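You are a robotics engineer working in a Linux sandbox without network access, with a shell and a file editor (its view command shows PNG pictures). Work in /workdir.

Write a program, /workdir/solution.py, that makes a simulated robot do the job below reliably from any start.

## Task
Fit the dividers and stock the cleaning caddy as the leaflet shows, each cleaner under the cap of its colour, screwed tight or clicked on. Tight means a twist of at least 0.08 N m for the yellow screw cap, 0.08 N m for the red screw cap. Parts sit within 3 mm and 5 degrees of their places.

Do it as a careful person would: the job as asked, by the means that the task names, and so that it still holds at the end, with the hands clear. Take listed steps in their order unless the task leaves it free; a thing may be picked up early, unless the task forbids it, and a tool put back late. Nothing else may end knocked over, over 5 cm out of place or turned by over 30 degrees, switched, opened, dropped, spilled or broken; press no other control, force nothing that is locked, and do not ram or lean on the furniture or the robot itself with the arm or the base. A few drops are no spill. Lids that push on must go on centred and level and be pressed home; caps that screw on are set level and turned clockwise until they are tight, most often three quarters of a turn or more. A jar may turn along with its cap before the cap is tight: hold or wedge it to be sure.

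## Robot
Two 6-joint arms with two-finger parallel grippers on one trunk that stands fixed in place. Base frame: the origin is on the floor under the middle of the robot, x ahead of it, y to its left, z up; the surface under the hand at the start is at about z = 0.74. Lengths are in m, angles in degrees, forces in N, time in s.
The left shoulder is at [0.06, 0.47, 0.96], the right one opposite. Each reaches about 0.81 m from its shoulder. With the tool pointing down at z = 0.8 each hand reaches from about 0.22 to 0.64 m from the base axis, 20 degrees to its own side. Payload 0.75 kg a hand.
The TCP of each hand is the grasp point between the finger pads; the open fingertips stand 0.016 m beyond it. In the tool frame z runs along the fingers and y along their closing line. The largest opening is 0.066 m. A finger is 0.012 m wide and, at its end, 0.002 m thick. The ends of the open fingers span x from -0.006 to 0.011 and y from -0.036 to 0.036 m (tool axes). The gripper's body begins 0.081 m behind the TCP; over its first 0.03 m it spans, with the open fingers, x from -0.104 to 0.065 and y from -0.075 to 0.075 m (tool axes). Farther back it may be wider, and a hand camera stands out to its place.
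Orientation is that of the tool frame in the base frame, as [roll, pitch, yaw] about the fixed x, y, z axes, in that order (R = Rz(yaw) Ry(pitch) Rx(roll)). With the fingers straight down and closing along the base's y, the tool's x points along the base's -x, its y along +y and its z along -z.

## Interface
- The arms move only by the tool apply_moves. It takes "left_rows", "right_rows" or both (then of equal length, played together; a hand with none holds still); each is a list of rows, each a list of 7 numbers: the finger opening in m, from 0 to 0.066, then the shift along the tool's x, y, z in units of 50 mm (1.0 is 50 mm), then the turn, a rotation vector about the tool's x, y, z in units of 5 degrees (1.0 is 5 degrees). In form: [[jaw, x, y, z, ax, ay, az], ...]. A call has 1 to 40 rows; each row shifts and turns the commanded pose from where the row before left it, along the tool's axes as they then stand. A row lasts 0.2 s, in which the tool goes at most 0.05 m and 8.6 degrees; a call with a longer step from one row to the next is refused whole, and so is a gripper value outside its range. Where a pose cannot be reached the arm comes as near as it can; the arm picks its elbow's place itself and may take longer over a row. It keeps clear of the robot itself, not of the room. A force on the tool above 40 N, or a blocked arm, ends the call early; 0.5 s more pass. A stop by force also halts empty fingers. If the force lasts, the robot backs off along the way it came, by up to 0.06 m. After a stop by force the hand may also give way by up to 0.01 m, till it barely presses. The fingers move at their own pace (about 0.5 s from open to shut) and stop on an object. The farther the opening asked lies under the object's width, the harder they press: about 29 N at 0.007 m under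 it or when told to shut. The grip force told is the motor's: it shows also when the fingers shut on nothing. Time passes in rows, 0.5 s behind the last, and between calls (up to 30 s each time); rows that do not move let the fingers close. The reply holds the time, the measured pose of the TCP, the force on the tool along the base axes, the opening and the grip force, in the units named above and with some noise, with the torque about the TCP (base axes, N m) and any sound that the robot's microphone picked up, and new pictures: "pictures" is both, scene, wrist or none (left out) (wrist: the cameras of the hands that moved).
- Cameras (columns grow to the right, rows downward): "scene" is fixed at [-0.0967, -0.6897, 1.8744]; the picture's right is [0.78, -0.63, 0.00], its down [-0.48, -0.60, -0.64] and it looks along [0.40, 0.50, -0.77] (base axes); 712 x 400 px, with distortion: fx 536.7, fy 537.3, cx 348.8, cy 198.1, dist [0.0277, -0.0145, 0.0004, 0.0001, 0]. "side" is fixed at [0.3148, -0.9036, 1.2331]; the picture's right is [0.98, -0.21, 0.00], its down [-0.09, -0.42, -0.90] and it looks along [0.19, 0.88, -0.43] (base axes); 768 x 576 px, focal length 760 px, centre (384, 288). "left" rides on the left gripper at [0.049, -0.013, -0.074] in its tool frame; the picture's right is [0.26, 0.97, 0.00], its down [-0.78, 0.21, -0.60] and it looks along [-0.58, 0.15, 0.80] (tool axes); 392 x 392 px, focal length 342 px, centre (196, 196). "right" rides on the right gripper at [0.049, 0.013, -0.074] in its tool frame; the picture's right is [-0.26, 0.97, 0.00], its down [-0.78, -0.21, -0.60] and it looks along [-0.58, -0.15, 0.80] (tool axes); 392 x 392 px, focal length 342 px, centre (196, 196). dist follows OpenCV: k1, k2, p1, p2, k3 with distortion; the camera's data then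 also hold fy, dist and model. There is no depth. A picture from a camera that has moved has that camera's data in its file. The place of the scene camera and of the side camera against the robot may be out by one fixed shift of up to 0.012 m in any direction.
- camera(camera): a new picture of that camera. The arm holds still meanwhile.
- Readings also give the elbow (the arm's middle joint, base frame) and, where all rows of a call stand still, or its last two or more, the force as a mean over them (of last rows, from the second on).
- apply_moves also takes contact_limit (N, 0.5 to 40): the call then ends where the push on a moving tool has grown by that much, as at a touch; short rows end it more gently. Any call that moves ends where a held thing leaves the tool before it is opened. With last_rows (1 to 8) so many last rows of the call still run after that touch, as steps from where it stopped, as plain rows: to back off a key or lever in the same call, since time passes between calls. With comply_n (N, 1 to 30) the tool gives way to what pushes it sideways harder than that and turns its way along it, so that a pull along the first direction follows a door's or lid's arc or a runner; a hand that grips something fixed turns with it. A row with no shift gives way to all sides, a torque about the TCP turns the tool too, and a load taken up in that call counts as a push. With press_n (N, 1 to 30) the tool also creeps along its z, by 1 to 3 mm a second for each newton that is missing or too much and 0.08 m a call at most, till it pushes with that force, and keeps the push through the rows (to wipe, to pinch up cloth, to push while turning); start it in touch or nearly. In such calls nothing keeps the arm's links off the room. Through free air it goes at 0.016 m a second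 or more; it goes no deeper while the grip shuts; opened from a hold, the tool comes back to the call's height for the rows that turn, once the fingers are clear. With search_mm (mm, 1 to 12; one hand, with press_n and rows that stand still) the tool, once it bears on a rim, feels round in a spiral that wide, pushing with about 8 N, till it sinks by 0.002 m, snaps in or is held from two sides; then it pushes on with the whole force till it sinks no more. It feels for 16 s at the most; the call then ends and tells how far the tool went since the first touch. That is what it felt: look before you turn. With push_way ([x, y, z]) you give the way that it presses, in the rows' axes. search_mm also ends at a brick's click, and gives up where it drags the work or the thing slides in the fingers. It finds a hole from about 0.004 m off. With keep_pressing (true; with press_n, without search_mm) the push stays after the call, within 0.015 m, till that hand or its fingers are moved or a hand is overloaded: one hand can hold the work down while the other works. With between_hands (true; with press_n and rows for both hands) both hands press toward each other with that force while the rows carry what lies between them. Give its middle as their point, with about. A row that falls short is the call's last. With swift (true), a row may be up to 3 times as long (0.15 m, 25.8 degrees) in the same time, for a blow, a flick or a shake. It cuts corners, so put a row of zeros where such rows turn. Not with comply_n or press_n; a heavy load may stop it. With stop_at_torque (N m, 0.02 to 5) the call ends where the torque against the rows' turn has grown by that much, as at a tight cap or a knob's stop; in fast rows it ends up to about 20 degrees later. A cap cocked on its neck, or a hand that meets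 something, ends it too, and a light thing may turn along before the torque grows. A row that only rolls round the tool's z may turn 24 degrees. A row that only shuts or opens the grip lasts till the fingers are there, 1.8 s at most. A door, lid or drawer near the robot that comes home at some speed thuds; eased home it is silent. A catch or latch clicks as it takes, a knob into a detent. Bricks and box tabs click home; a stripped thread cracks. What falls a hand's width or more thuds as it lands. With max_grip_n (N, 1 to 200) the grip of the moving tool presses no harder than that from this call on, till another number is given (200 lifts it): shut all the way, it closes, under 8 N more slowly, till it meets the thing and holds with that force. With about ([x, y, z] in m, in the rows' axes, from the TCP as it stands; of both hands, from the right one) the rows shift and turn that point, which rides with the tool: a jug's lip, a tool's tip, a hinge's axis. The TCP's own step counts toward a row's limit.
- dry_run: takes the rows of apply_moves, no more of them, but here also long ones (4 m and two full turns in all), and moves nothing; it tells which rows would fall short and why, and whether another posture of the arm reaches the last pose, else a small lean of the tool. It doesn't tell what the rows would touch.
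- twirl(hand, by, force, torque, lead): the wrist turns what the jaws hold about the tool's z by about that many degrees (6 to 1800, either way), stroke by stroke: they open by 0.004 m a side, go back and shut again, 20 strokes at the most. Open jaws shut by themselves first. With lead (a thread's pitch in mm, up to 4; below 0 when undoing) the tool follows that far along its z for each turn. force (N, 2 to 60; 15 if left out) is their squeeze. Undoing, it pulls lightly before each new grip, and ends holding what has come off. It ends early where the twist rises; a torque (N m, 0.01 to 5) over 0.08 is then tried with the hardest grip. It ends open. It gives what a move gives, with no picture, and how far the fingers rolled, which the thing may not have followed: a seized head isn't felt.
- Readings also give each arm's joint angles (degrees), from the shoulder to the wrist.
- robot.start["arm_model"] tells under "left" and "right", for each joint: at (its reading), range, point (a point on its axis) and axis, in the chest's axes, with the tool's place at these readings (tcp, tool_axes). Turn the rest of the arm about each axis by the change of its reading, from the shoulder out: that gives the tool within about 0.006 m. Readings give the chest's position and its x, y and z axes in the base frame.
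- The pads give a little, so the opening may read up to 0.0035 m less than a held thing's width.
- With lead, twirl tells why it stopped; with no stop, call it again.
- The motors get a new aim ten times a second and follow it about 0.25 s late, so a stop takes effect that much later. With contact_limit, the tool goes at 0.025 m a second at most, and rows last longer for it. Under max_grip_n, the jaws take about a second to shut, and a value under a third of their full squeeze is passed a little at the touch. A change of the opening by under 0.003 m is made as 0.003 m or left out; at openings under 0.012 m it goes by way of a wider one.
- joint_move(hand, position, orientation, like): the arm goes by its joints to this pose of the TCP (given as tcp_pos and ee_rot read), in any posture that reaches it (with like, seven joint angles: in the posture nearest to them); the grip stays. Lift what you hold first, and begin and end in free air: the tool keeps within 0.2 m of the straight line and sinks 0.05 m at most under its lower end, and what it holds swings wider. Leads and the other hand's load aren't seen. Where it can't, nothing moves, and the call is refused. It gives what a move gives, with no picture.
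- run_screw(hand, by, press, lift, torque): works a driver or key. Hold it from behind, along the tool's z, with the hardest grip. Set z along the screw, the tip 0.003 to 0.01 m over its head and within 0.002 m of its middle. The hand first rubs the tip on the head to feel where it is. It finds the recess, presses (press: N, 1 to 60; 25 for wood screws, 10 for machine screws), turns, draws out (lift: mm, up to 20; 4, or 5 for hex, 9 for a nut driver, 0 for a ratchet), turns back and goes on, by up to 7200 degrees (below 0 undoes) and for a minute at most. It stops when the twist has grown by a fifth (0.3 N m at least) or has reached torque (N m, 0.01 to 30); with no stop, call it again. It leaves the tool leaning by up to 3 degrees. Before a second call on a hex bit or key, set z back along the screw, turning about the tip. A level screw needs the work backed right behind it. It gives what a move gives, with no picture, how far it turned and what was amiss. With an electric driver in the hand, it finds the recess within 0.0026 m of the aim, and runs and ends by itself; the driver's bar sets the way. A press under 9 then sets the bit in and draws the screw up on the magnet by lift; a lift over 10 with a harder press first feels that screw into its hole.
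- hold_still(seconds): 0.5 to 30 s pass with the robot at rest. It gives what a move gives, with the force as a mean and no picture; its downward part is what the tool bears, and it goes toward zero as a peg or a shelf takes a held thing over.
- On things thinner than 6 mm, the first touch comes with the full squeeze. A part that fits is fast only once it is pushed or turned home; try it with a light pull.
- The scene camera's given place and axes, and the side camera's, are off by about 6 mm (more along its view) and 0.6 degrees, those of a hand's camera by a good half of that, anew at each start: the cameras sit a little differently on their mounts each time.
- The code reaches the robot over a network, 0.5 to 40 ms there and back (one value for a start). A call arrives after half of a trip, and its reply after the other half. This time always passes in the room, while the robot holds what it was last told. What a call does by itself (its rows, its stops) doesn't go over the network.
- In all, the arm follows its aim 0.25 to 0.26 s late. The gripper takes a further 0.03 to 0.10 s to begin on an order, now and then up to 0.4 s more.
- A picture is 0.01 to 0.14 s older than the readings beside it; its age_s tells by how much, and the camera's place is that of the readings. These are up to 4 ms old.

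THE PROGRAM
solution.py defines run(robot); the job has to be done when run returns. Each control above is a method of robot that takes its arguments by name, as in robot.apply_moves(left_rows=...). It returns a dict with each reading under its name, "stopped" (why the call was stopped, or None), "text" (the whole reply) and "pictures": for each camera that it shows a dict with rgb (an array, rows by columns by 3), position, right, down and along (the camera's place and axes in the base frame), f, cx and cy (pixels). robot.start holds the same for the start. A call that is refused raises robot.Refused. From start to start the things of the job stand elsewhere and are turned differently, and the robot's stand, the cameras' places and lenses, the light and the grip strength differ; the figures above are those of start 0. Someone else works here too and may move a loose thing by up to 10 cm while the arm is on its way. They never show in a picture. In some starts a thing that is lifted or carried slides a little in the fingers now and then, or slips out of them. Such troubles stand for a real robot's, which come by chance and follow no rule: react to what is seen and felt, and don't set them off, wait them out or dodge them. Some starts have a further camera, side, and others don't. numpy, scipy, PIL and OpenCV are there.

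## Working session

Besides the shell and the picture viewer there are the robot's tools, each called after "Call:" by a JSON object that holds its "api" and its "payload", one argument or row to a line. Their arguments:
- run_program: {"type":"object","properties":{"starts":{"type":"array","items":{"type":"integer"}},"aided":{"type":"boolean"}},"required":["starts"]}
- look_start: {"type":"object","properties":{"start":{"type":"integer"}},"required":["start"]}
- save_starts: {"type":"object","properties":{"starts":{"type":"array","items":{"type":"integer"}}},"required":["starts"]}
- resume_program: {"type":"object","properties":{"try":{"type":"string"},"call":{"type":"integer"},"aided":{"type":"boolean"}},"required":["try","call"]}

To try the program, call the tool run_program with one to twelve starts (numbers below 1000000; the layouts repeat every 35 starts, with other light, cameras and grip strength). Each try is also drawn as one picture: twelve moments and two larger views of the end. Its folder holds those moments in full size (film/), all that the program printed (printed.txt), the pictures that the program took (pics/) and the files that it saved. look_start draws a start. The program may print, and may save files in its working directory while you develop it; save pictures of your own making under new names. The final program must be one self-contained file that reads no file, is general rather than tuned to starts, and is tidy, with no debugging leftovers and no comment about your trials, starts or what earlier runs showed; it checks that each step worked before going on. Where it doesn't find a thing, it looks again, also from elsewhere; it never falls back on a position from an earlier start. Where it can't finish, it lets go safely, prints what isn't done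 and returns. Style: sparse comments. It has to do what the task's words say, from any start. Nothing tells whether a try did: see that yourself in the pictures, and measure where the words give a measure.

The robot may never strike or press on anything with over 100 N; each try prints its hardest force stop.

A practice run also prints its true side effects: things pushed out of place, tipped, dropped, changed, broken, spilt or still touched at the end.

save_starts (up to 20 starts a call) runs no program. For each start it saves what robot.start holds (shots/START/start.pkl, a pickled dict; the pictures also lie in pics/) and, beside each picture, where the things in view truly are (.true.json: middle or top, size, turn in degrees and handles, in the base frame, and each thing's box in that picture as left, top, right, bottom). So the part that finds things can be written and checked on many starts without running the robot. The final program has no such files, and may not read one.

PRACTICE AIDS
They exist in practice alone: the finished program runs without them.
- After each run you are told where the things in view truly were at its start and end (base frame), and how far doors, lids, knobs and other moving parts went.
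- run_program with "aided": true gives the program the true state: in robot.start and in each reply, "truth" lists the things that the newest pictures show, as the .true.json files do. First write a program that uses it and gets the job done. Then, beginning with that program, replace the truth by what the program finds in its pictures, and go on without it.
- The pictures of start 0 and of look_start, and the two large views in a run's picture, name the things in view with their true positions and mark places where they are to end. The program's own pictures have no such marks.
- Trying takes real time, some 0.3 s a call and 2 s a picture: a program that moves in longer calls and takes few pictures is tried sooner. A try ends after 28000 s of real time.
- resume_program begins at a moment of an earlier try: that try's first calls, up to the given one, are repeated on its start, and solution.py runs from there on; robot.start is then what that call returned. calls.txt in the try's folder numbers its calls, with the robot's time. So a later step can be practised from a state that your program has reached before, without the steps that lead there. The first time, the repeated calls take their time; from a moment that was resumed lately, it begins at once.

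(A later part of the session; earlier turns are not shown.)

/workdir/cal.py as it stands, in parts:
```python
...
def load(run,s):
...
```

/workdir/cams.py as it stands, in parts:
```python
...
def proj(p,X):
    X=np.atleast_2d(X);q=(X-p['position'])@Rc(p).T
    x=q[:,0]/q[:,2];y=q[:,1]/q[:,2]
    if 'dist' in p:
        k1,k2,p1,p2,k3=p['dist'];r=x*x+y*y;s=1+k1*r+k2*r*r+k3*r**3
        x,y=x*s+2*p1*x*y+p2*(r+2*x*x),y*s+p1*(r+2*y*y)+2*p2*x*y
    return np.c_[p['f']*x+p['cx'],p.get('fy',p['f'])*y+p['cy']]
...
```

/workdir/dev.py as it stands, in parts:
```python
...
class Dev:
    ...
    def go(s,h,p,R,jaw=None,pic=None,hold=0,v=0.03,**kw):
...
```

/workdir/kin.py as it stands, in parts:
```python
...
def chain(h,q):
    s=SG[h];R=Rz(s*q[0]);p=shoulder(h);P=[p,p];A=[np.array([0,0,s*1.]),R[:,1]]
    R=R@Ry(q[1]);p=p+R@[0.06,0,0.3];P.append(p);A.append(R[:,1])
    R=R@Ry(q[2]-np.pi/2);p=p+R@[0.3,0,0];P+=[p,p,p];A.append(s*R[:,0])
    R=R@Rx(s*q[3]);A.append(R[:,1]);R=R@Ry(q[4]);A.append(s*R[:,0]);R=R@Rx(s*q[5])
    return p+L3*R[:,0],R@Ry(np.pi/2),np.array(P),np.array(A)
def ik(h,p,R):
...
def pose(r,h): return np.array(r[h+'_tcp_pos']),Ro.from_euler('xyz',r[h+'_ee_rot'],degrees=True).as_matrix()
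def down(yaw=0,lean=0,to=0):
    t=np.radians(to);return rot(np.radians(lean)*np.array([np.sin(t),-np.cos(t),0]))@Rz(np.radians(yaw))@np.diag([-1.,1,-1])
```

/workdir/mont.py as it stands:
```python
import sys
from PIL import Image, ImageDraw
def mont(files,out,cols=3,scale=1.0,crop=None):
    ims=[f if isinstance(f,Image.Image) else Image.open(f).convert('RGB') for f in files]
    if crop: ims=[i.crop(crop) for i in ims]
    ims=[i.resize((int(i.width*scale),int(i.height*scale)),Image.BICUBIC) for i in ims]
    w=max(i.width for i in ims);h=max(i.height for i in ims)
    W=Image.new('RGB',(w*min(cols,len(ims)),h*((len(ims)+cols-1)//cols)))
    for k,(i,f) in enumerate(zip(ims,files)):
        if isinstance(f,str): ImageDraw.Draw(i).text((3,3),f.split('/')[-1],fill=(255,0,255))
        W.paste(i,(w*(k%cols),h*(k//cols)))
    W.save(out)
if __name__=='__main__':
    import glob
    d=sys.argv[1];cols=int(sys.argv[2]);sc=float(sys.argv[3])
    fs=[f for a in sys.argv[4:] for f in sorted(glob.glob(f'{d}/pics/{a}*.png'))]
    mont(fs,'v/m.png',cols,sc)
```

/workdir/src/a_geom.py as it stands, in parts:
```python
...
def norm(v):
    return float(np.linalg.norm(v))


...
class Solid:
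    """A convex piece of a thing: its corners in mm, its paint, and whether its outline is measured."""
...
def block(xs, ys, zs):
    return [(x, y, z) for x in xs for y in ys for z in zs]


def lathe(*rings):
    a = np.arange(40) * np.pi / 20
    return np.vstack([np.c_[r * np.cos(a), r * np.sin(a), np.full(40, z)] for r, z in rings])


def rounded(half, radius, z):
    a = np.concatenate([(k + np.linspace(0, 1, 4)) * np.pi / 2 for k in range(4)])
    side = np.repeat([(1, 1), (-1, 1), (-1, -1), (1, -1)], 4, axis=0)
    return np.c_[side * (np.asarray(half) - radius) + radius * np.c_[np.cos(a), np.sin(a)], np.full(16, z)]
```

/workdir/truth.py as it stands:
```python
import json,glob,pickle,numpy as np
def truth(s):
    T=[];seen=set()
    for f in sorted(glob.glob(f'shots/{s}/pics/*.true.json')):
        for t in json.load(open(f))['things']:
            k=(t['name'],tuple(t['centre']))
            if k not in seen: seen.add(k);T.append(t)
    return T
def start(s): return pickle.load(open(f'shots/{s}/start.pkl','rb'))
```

View /workdir/v/m.png

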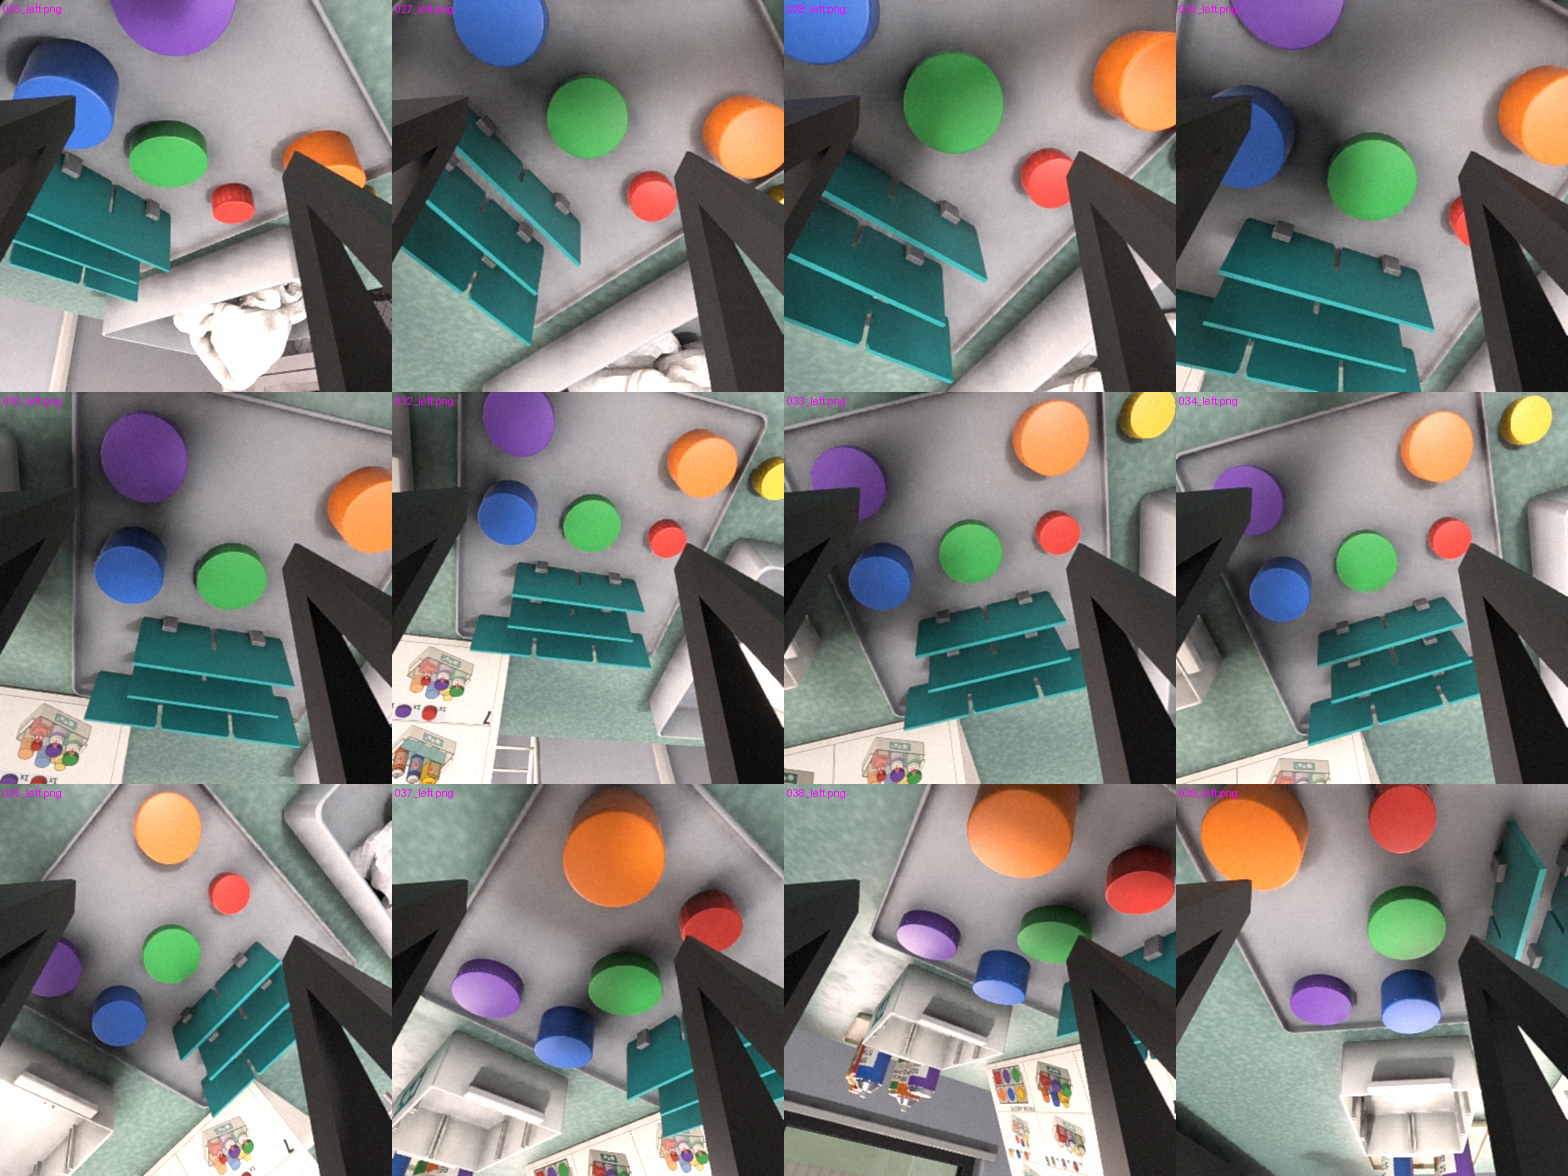

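```bash
cd /workdir && ls runs/004_start0/film runs/004_start0/pics | tr '\n' ' '; python3 - <<'E'
from mont import *
import truth as T,numpy as np,cams,kin
from PIL import Image,ImageDraw
ims=[]
for s in range(35):
    r=T.start(s);p=r['pictures']['side']
    for h in('left','right'):
        P,R=kin.pose(r,h);c=P-R[:,2]*.08;uv=cams.proj(p,c)[0];d=np.linalg.norm(c-p['position'])
        if 100<uv[1]<450 and 100<uv[0]<660:
            k=p['f']/d*.15;im=Image.fromarray(p['rgb']).crop((uv[0]-k,uv[1]-k,uv[0]+k,uv[1]+k)).resize((380,380),Image.BICUBIC);D=ImageDraw.Draw(im)
            for pt,col in(([.049,.013*(1 if h=='right' else -1),-.074],'red'),([0,0,0],'yellow'),([-.104,0,-.1],'cyan'),([.065,0,-.1],'lime')):
                u=(cams.proj(p,P+R@pt)[0]-uv+k)/k*190;D.ellipse([*(u-2),*(u+2)],fill=col)
            D.text((3,3),f'{s} {h} {d:.2f}',fill='magenta');ims.append((d,h,im))
print(len(ims));ims.sort(key=lambda t:t[0])
mont([i[2] for i in ims if i[1]=='left'][:4]+[i[2] for i in ims if i[1]=='right'][:4],'v/m.png',4)
E
```

```text
runs/004_start0/film: 00_0s.png 01_4s.png 02_5s.png 03_7s.png 04_8s.png 05_10s.png 06_12s.png 07_15s.png 08_16s.png 09_19s.png 10_22s.png 11_22s.png  runs/004_start0/pics: 000_left.json 000_left.png 000_right.json 000_right.png 000_scene.json 000_scene.png 000_side.json 000_side.png 002_right.json 002_right.png 002_scene.json 002_scene.png 003_right.json 003_right.png 003_scene.json 003_scene.png 004_right.json 004_right.png 004_scene.json 004_scene.png 005_right.json 005_right.png 005_scene.json 005_scene.png 006_right.json 006_right.png 006_scene.json 006_scene.png 007_right.json 007_right.png 007_scene.json 007_scene.png 008_right.json 008_right.png 008_scene.json 008_scene.png 009_right.json 009_right.png 009_scene.json 009_scene.png 011_right.json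 011_right.png 011_scene.json 011_scene.png 012_right.json 012_right.png 012_scene.json 012_scene.png 13
```

View /workdir/v/m.png

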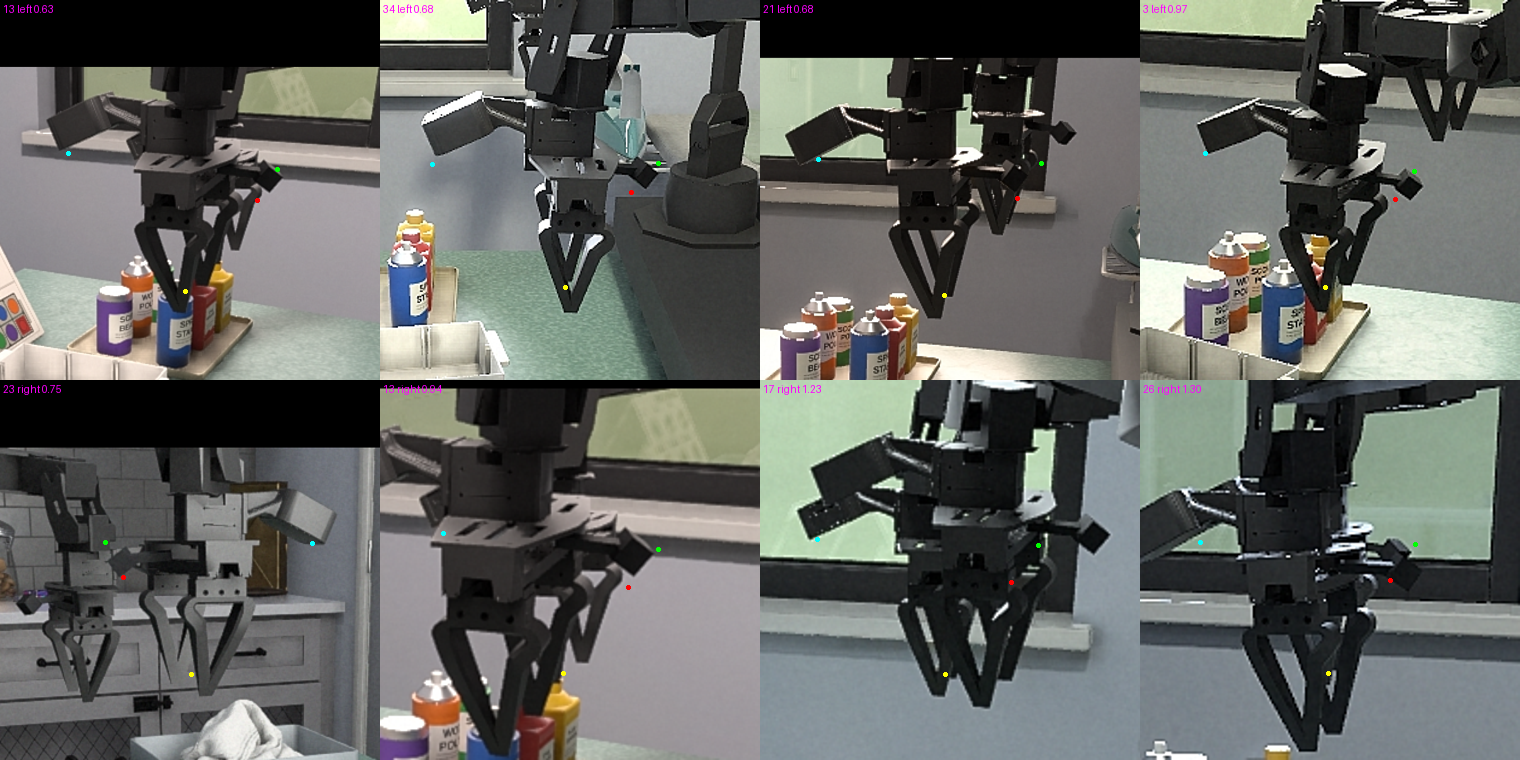

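```bash
cd /workdir && cat > solution.py <<'E'
import sys; sys.path.insert(0,'/workdir')
from dev import *
def run(robot):
    D=Dev(robot);h='left';out=[]
    def to(q,n=1,hold=0,tag=''):
        p,R=chain(h,q)[:2];p0,R0=D.cmd[h];D.go(h,p,R,v=max(np.linalg.norm(p-p0)/n+1e-6,1e-5),hold=hold);out.append((tag,q.copy(),ik(h,*pose(D.r,h))))
    D.go('right',[.3,-.35,1.0],down(0))
    D.go(h,[.30,.03,.88],down(-45));q=ik(h,*D.cmd[h]);u=np.radians([.1,.25,.25,.15,.15,.15])
    for s,n in((1,8),(-1,14),(1,14)):
        for k in range(n): q=q+s*u*[1,1,-1,1,1,1];to(q,tag='stair')
    q=ik(h,np.array([.30,.03,.88]),down(-45))
    for size in(1.5,2.5,4):
        for n,hold in((1,0),(3,0),(3,2),(8,0)):
            if n==1 and size>2: n=2
            for s in(1,-1):
                to(q+s*np.radians(size)/2*np.array([1,1,-1,1,1,1]),n,hold,f'{size} {n} {hold} {s}')
    pickle.dump(out,open('id.pkl','wb'))
    for k in range(3):
        t=np.array([.30,.03,.88+.01*k]);r=robot.joint_move(hand=h,position=[float(x) for x in t],orientation=[180,0,135.]);print(r['t'],r['left_tcp_pos'],r['left_ee_rot'],np.degrees(ik(h,*pose(r,h))-ik(h,t,down(-45))).round(2))
        r=robot.apply_moves(left_rows=[[.066,0,0,0,0,0,0]]*3);print(r['t'],r['left_tcp_pos'])
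    print(r['text'])
E
```

```text
(no output)
```

Call:
{"api": "run_program", "payload": {
  "starts": [0],
  "aided": true
}}

```text
start 0: the program ran to its end; ended at 71 s after 68 calls; force stops 0; side effects: none; picture: runs/006_start0/film.png
truly, at the start (base frame, m): cleaning caddy middle [0.539, -0.099, 0.771], turned 0.0 degrees; long divider middle [0.668, 0.17, 0.772], turned -90.0 degrees; short divider middle [0.628, 0.17, 0.772], turned -90.0 degrees; short divider middle [0.588, 0.17, 0.772], turned -90.0 degrees; yellow bottle middle [0.492, -0.455, 0.8], turned -90.0 degrees; blue can middle [0.492, -0.295, 0.807], turned -90.0 degrees; orange can middle [0.588, -0.375, 0.807], turned -90.0 degrees; green shaker middle [0.588, -0.455, 0.792], turned -90.0 degrees; purple shaker middle [0.588, -0.295, 0.792], turned -90.0 degrees; red bottle middle [0.492, -0.375, 0.8], turned -90.0 degrees; yellow screw cap middle [0.448, 0.17, 0.753], turned -90.0 degrees; blue spray cap middle [0.526, 0.092, 0.76], turned -90.0 degrees; orange spray cap middle [0.435, 0.338, 0.756], turned -67.0 degrees; green shaker lid middle [0.526, 0.17, 0.751], turned -90.0 degrees; purple shaker lid middle [0.448, 0.092, 0.751], turned -90.0 degrees; red screw cap middle [0.526, 0.248, 0.753], turned -90.0 degrees
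truly, at the end (base frame, m): cleaning caddy middle [0.539, -0.099, 0.771], turned 0.0 degrees; long divider middle [0.668, 0.17, 0.772], turned -90.0 degrees; short divider middle [0.628, 0.17, 0.772], turned -90.0 degrees; short divider middle [0.588, 0.17, 0.772], turned -90.0 degrees; yellow bottle middle [0.492, -0.455, 0.8], turned -90.0 degrees; blue can middle [0.492, -0.295, 0.807], turned -90.0 degrees; orange can middle [0.588, -0.375, 0.807], turned -90.0 degrees; green shaker middle [0.588, -0.455, 0.792], turned -90.0 degrees; purple shaker middle [0.588, -0.295, 0.792], turned -90.0 degrees; red bottle middle [0.492, -0.375, 0.8], turned -90.0 degrees; yellow screw cap middle [0.448, 0.17, 0.753], turned -90.0 degrees; blue spray cap middle [0.526, 0.092, 0.76], turned -90.0 degrees; orange spray cap middle [0.435, 0.338, 0.756], turned -67.0 degrees; green shaker lid middle [0.526, 0.17, 0.751], turned -90.0 degrees; purple shaker lid middle [0.448, 0.092, 0.751], turned -90.0 degrees; red screw cap middle [0.526, 0.248, 0.753], turned -90.0 degrees
.1] F [3.1, -5.6, -0.1] 0.066 0.0 None [] 46.2 1.0
51 l [0.287 0.023 0.875] e [0.2 0.6 0.9] [ 0.1 -0.2 -0.1] F [-3.2, 4.5, 0.1] 0.066 0.0 None [] 47.8 1.1
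52 l [0.313 0.038 0.885] e [-1.3 -0.7 -8.8] [1.1 0.4 0.2] F [2.8, -6.0, -0.6] 0.066 0.0 None [] 49.3 1.2
53 l [0.287 0.023 0.875] e [2.2 1.6 2. ] [-0.  -0.2 -0.1] F [-2.1, 3.9, -0.4] 0.066 0.0 None [] 51.5 2.1
54 l [0.313 0.038 0.885] e [ 0.4 -0.7 -8.8] [0.9 0.5 0. ] F [3.0, -6.0, -0.5] 0.066 0.1 None [] 53.6 1.9
55 l [0.279 0.018 0.873] e [1.2 1.3 0.7] [ 0.  -0.5 -0.3] F [-2.9, 5.0, -0.1] 0.066 0.0 None [] 54.6 0.9
56 l [0.32  0.043 0.888] e [ 0.9  0.1 -9.3] [1.  0.8 0.1] F [3.6, -4.7, 0.1] 0.066 0.0 None [] 55.6 1.2
57 l [0.279 0.018 0.873] e [1.2 1.6 1.5] [ 0.1 -0.5 -0. ] F [-1.9, 4.3, -0.5] 0.066 0.0 None [] 56.8 1.0
58 l [0.32  0.043 0.888] e [ 0.1 -0.8 -8.3] [1.  0.5 0.2] F [3.6, -5.9, -0.9] 0.066 0.1 None [] 57.9 1.0
59 l [0.279 0.018 0.873] e [1.8 1.3 1.3] [ 0.1 -0.5  0.1] F [-2.5, 4.9, -0.3] 0.066 0.0 None [] 59.5 1.2
60 l [0.32  0.043 0.888] e [-0.8 -2.1 -8.4] [1.  0.6 0.1] F [4.0, -5.2, -0.7] 0.066 0.0 None [] 61.0 1.4
61 l [0.279 0.018 0.873] e [2.6 1.8 1.4] [-0.  -0.4  0.2] F [-1.6, 4.4, -0.1] 0.066 0.1 None [] 63.2 3.0
62 l [0.32  0.043 0.888] e [-0.7 -0.3 -9.5] [1.1 0.4 0.2] F [3.0, -6.4, -0.8] 0.066 0.1 None [] 65.3 2.5
66.1 [0.2984, 0.0345, 0.8731] [179.5, -0.9, 134.9] [ 0.    0.24  0.98 -0.24 -0.22 -0.02]
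67.2 [0.2984, 0.0344, 0.873]
68.0 [0.2981, 0.035, 0.8772] [179.4, -1.6, 135.0] [-0.03  0.97  0.89 -0.13 -0.15 -0.  ]
69.2 [0.2982, 0.0349, 0.8775]
70.0 [0.2979, 0.0352, 0.8821] [179.2, -2.1, 135.0] [-0.    1.56  0.87 -0.18 -0.19  0.03]
71.1 [0.2979, 0.0352, 0.8822]
t: 71.1
left_tcp_pos: [0.2979, 0.0352, 0.8822]
left_ee_rot: [179.2, -2.1, 135.0]
left_contact_force: [-1.2, 1.0, -1.3]
left_mean force: [-0.84, 1.51, -2.05]
left_wrist_torque: [-0.13, -0.08, 0.01]
left_grip_width: 0.066
left_grasp_force: 0.1
left_joint angles: [61.4, 34.3, 0.0, 73.7, -0.2, 74.3, 16.4]
left_elbow: [0.1652, 0.279, 1.1738]
right_tcp_pos: [0.3004, -0.3483, 1.0]
right_ee_rot: [-179.9, -0.3, 179.9]
right_contact_force: [2.8, 1.6, 1.7]
right_mean force: [2.92, 1.59, 0.82]
right_wrist_torque: [-0.1, 0.07, 0.01]
right_grip_width: 0.066
right_grasp_force: 0.0
right_joint angles: [26.8, -15.4, 0.0, 118.0, 0.0, 77.8, 26.8]
right_elbow: [0.0399, -0.4801, 1.265]
left joints allow a turn about the tool's z of: [190.0, -150.0]
chest position: [-0.0, 0.0, 0.96]
chest axes: [[1.0, 0.0, 0.0], [0.0, 1.0, 0.0], [0.0, 0.0, 1.0]]
```

```bash
cd /workdir && python3 - <<'E'
import pickle,numpy as np
np.set_printoptions(formatter={'float':lambda x:'%6.2f'%x},linewidth=200)
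O=pickle.load(open('runs/006_start0/id.pkl','rb'));l=O[0][2]
for t,c,q in O: print('%-12s'%t,'e',np.degrees(q-c),'dq',np.degrees(q-l));l=q
E
```

```text
stair        e [  0.07  -0.26   0.38  -0.49   0.03   0.42] dq [  0.00   0.00   0.00   0.00   0.00   0.00]
stair        e [  0.04  -0.45   0.58  -0.64  -0.12   0.35] dq [  0.08   0.05  -0.05   0.00   0.00   0.08]
stair        e [ -0.08  -0.46   0.52  -0.33  -0.13   0.13] dq [ -0.02   0.24  -0.31   0.47   0.14  -0.07]
stair        e [ -0.14  -0.09   0.03  -0.28   0.10  -0.04] dq [  0.04   0.62  -0.74   0.19   0.37  -0.02]
stair        e [ -0.17  -0.31   0.24  -0.43  -0.04  -0.12] dq [  0.07   0.02  -0.04   0.00   0.02   0.07]
stair        e [ -0.16  -0.49   0.45  -0.55  -0.12  -0.17] dq [  0.11   0.07  -0.04   0.03   0.07   0.10]
stair        e [ -0.12  -0.22   0.40  -0.56  -0.12   0.28] dq [  0.14   0.52  -0.30   0.14   0.15   0.60]
stair        e [ -0.05  -0.24   0.31  -0.71  -0.16   0.29] dq [  0.16   0.24  -0.34   0.00   0.10   0.16]
stair        e [  0.07   0.01   0.05  -0.56   0.00   0.47] dq [  0.03  -0.01  -0.01   0.00   0.01   0.03]
stair        e [  0.18   0.23  -0.16  -0.44   0.37   0.64] dq [  0.01  -0.03   0.04  -0.03   0.21   0.02]
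stair        e [  0.29   0.48  -0.42  -0.31   0.52   0.20] dq [  0.01   0.00  -0.01  -0.01   0.01  -0.59]
stair        e [  0.16   0.75  -0.67  -0.16   0.67   0.13] dq [ -0.23   0.02  -0.01  -0.01  -0.01  -0.23]
stair        e [  0.09   1.00  -0.67  -0.21   0.30   0.17] dq [ -0.17   0.00   0.26  -0.20  -0.51  -0.11]
stair        e [  0.13   1.25  -0.95  -0.06   0.48   0.26] dq [ -0.06   0.01  -0.03  -0.00   0.02  -0.06]
stair        e [  0.16   1.49  -0.84  -0.08   0.44   0.39] dq [ -0.07  -0.02   0.35  -0.17  -0.18  -0.02]
stair        e [  0.15   1.73  -1.02  -0.01   0.65   0.45] dq [ -0.11  -0.01   0.08  -0.07   0.06  -0.09]
stair        e [  0.19   1.51  -0.73  -0.29   0.44   0.18] dq [ -0.05  -0.47   0.53  -0.44  -0.36  -0.41]
stair        e [  0.12   1.68  -0.94  -0.04   0.60   0.13] dq [ -0.18  -0.08   0.04   0.10   0.01  -0.21]
stair        e [  0.25   1.39  -0.57  -0.32   0.36   0.34] dq [  0.03  -0.53   0.62  -0.42  -0.39   0.07]
stair        e [  0.11   1.58  -0.93  -0.20   0.58   0.46] dq [ -0.24  -0.06  -0.11  -0.03   0.08  -0.03]
stair        e [  0.19   1.34  -0.56  -0.34   0.36   0.20] dq [ -0.02  -0.49   0.62  -0.30  -0.37  -0.41]
stair        e [  0.08   1.53  -0.80  -0.06   0.63   0.10] dq [ -0.20  -0.06   0.01   0.13   0.12  -0.25]
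stair        e [ -0.01   1.20  -0.43  -0.21   0.44  -0.05] dq [  0.00  -0.08   0.12  -0.00  -0.04   0.00]
stair        e [ -0.11   0.95  -0.18  -0.36   0.29  -0.20] dq [  0.00   0.00   0.00   0.00   0.00   0.00]
stair        e [ -0.15   0.71   0.06  -0.54   0.05  -0.18] dq [  0.06   0.00  -0.00  -0.03  -0.09   0.17]
stair        e [ -0.20   0.42   0.37  -0.33  -0.01  -0.30] dq [  0.05  -0.03   0.06   0.36   0.09   0.03]
stair        e [ -0.28   0.19   0.33  -0.23  -0.16  -0.01] dq [  0.03   0.01  -0.29   0.25   0.01   0.44]
stair        e [ -0.21  -0.02   0.43  -0.38  -0.19   0.01] dq [  0.17   0.04  -0.15   0.00   0.11   0.16]
stair        e [ -0.13  -0.34   0.32  -0.55  -0.02   0.14] dq [  0.18  -0.06  -0.35  -0.03   0.32   0.29]
stair        e [ -0.11  -0.35   0.33  -0.70  -0.17   0.12] dq [  0.12   0.24  -0.24   0.00   0.00   0.12]
stair        e [ -0.15  -0.32   0.40  -0.23  -0.17  -0.07] dq [  0.06   0.28  -0.18   0.63   0.15  -0.03]
stair        e [ -0.22  -0.59   0.68  -0.28  -0.36  -0.22] dq [  0.03  -0.01   0.03   0.10  -0.04  -0.00]
stair        e [ -0.22  -0.44   0.69  -0.30  -0.29  -0.31] dq [  0.10   0.40  -0.24   0.12   0.22   0.06]
stair        e [ -0.24  -0.50   0.70  -0.45  -0.40  -0.39] dq [  0.07   0.19  -0.24   0.00   0.05   0.07]
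stair        e [ -0.22  -0.28   0.37  -0.37  -0.08   0.02] dq [  0.12   0.47  -0.58   0.23   0.46   0.55]
stair        e [ -0.16  -0.32   0.38  -0.51  -0.21   0.03] dq [  0.16   0.21  -0.24   0.00   0.02   0.16]
1.5 1 0 1    e [ -0.13   1.03  -0.62  -0.08   0.21   0.06] dq [ -0.02   0.10   0.25  -0.01  -0.03  -0.42]
1.5 1 0 -1   e [ -0.13   1.45  -0.59  -0.01   0.30  -0.08] dq [ -1.50  -1.08   1.53  -1.43  -1.42  -1.64]
1.5 3 0 1    e [ -0.10  -0.09   0.38  -0.70  -0.21   0.19] dq [  1.54  -0.04  -0.53   0.81   0.99   1.77]
1.5 3 0 -1   e [  0.17   1.42  -0.63  -0.21   0.43   0.28] dq [ -1.24   0.01   0.49  -1.01  -0.86  -1.40]
1.5 3 2 1    e [  0.05  -0.04   0.11  -0.70   0.01   0.14] dq [  1.39   0.04  -0.76   1.01   1.08   1.35]
1.5 3 2 -1   e [  0.09   1.43  -1.07  -0.03   0.70   0.35] dq [ -1.46  -0.02   0.32  -0.83  -0.81  -1.29]
1.5 8 0 1    e [ -0.15  -0.12   0.34  -0.43  -0.33   0.05] dq [  1.26  -0.05  -0.09   1.10   0.47   1.21]
1.5 8 0 -1   e [  0.14   1.46  -1.04   0.09   0.71  -0.05] dq [ -1.22   0.08   0.12  -0.98  -0.46  -1.61]
2.5 2 0 1    e [ -0.12   0.01  -0.16  -0.30   0.08  -0.21] dq [  1.74   0.54  -1.12   1.60   1.38   1.84]
2.5 2 0 -1   e [  0.12   1.45  -0.69  -0.19   0.44   0.20] dq [ -2.26  -1.05   1.97  -2.39  -2.15  -2.09]
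2.5 3 0 1    e [ -0.01  -0.50   0.81  -0.56  -0.52  -0.03] dq [  2.37   0.55  -1.00   2.13   1.55   2.27]
2.5 3 0 -1   e [  0.14   1.38  -0.54  -0.09   0.34   0.09] dq [ -2.35  -0.62   1.14  -2.03  -1.65  -2.38]
2.5 3 2 1    e [  0.05  -0.13   0.05  -0.27   0.10   0.05] dq [  2.41   0.98  -1.90   2.32   2.27   2.46]
2.5 3 2 -1   e [  0.25   1.34  -0.60  -0.22   0.37   0.55] dq [ -2.29  -1.02   1.85  -2.45  -2.24  -2.00]
2.5 8 0 1    e [ -0.23  -0.29   0.11  -0.21   0.09  -0.24] dq [  2.02   0.87  -1.80   2.52   2.22   1.71]
2.5 8 0 -1   e [  0.01   1.47  -0.82  -0.01   0.40   0.03] dq [ -2.26  -0.74   1.57  -2.31  -2.18  -2.22]
4 2 0 1      e [ -0.01  -0.30   0.38  -0.47  -0.25  -0.16] dq [  3.24   1.48  -2.05   2.79   2.60   3.06]
4 2 0 -1     e [ -0.16   1.58  -0.91   0.17   0.63  -0.13] dq [ -4.15  -2.13   2.71  -3.36  -3.12  -3.97]
4 3 0 1      e [  0.01  -0.39   0.38  -0.56  -0.14   0.19] dq [  4.17   2.03  -2.71   3.27   3.24   4.31]
4 3 0 -1     e [  0.07   1.49  -0.95  -0.09   0.62   0.30] dq [ -3.94  -2.13   2.67  -3.53  -3.24  -3.89]
4 3 2 1      e [ -0.03  -0.27   0.21  -0.56  -0.08   0.24] dq [  3.89   2.25  -2.85   3.53   3.30   3.95]
4 3 2 -1     e [  0.20   1.60  -1.13   0.01   0.67   0.28] dq [ -3.77  -2.13   2.66  -3.43  -3.25  -3.96]
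4 8 0 1      e [ -0.22  -0.34   0.32  -0.36  -0.18   0.10] dq [  3.59   2.06  -2.55   3.62   3.15   3.82]
4 8 0 -1     e [  0.16   1.42  -0.59  -0.20   0.36   0.43] dq [ -3.62  -2.24   3.10  -3.83  -3.46  -3.67]
```

```bash
cd /workdir
cat > src/b_things.py <<'E'
def caddy_shape():
    solids = [Solid(block((-102, 102), (-67, 67), (0, 3)), "white", traced=False),
              Solid(block((-44, 44), (-69.2, -68.9), (15.5, 48.4)), "teal")]
    for s in (1, -1):
        solids += [Solid(block((-104.2, 104.2), (s * 66.3, s * 68.9), (0, 62.3)), "white"),
                   Solid(block((s * 101.6, s * 104.2), (-68.9, 68.9), (0, 62.3)), "white"),
                   Solid(block((s * 104.2, s * 116.4), (-39.4, 39.4), (58.5, 62)), "white")]
    return solids


def long_shape():
    teeth = ((-100.8, -36.8), (-32.2, 32.2), (36.8, 100.8))
    return [Solid(block((-100.8, 100.8), (-1.5, 1.5), (0, 27.5)), "teal")] + [
        Solid(block(xs, (-1.5, 1.5), (26, 55.9)), "teal") for xs in teeth]


def short_shape():
    return [Solid(block((-65.4, 65.4), (-1.5, 1.5), (28.3, 55.9)), "teal")] + [
        Solid(block((s * 2.3, s * 65.4), (-1.5, 1.5), (0, 30)), "teal") for s in (1, -1)]


def bottle_shape(colour):
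    body = [rounded(24.6, 2.2, 0), rounded(26.6, 4.2, 2), rounded(26.6, 4.2, 83.8), rounded(23, 1, 87.4)]
    return [Solid(np.vstack(body), colour), Solid(lathe((25, 87.4), (11.7, 101)), colour),
            Solid(lathe((11.7, 101), (11.7, 110.6)), colour), Solid(lathe((10.7, 110.6), (10.7, 110.8)), "metal")]


def can_shape(colour):
    return [Solid(lathe((24.7, 0), (24.7, 101.4), (23.7, 102.4)), colour),
            Solid(lathe((21.2, 102.4), (10.9, 115.4)), "metal"), Solid(lathe((5.2, 115.4), (5.2, 125)), "metal")]


def shaker_shape(colour):
    return [Solid(lathe((26.7, 0), (26.7, 84.1), (25.7, 85.1)), colour),
            Solid(lathe((23.3, 85.1), (23.3, 94), (22.3, 95)), "metal")]


def cap_shape(colour, radius, height):
    return [Solid(lathe((radius, 0), (radius, height - 0.6), (radius - 0.6, height)), colour)]


def finger_shapes(jaw, traced):
    y = jaw / MM / 2
    tips = [Solid(block((-1.35, 8.28), (s * y, s * (y + 2.63)), (14.9,))
                  + block((-22.7, 20.5), (s * (y + 5.8), s * (y + 28.1)), (-45,)), "dark", traced) for s in (1, -1)]
    return tips + [Solid(block((-25, 25), (s * (y + 5), s * (y + 36)), (-45, -66)), "dark", False) for s in (1, -1)]


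GRIPPER = [Solid(block(*spans), "dark", False) for spans in (
    ((-25, 25), (-75, 75), (-115, -78)), ((25, 68), (-25, 25), (-102, -80)),
    ((-115, -25), (-22, 22), (-160, -100)), ((-30, 30), (-35, 35), (-230, -115)))]

# the leaflet's plan, seen from the label: colour, kind, column and row, in the order of its steps
STOCK = (("yellow", "bottle", -1, 1), ("blue", "can", 0, 1), ("orange", "can", 1, 1),
         ("green", "shaker", -1, -1), ("purple", "shaker", 0, -1), ("red", "bottle", 1, -1))
CELL = (69 * MM, 34 * MM)
CADDY_FLOOR = 3 * MM
CADDY_RIM = 62 * MM
TRAY = 4 * MM
CLEANER_SHAPES = {"bottle": bottle_shape, "can": can_shape, "shaker": shaker_shape}
CAP_SIZES = {"bottle": (17.5, 19.0), "can": (24.9, 31.8), "shaker": (27.4, 14.9)}
E
python3 - <<'E'
import truth as T,numpy as np
for s in range(0,38,4):
    r=T.start(s);m=r['arm_model'];print(r['chest position'],r['chest axes'][0],m['left']['point'][1],m['right']['point'][1],m['left']['range'][1])
E
```

```text
[-0.0, 0.0, 0.96] [1.0, 0.0, 0.0] [0.06, 0.47, 0.0] [0.06, -0.47, 0.0] [-104.0, 70.0]
[0.0001, -0.0, 0.9599] [1.0, 0.0, 0.0] [0.06, 0.47, 0.0] [0.06, -0.47, 0.0] [-104.0, 70.0]
[0.0002, -0.0, 0.9601] [1.0, 0.0, 0.0] [0.06, 0.47, 0.0] [0.06, -0.47, 0.0] [-104.0, 70.0]
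[0.0, 0.0, 0.96] [1.0, 0.0, 0.0] [0.06, 0.47, 0.0] [0.06, -0.47, 0.0] [-104.0, 70.0]
[-0.0001, 0.0001, 0.96] [1.0, 0.0, 0.0] [0.06, 0.47, 0.0] [0.06, -0.47, 0.0] [-104.0, 70.0]
[-0.0001, 0.0001, 0.9599] [1.0, 0.0, 0.0] [0.06, 0.47, 0.0] [0.06, -0.47, 0.0] [-104.0, 70.0]
[-0.0001, 0.0001, 0.9601] [1.0, 0.0, 0.0] [0.06, 0.47, 0.0] [0.06, -0.47, 0.0] [-104.0, 70.0]
[-0.0, 0.0002, 0.96] [1.0, 0.0, 0.0] [0.06, 0.47, 0.0] [0.06, -0.47, 0.0] [-104.0, 70.0]
[0.0002, 0.0, 0.96] [1.0, 0.0, 0.0] [0.06, 0.47, 0.0] [0.06, -0.47, 0.0] [-104.0, 70.0]
[0.0001, -0.0001, 0.96] [1.0, 0.0, 0.0] [0.06, 0.47, 0.0] [0.06, -0.47, 0.0] [-104.0, 70.0]
```

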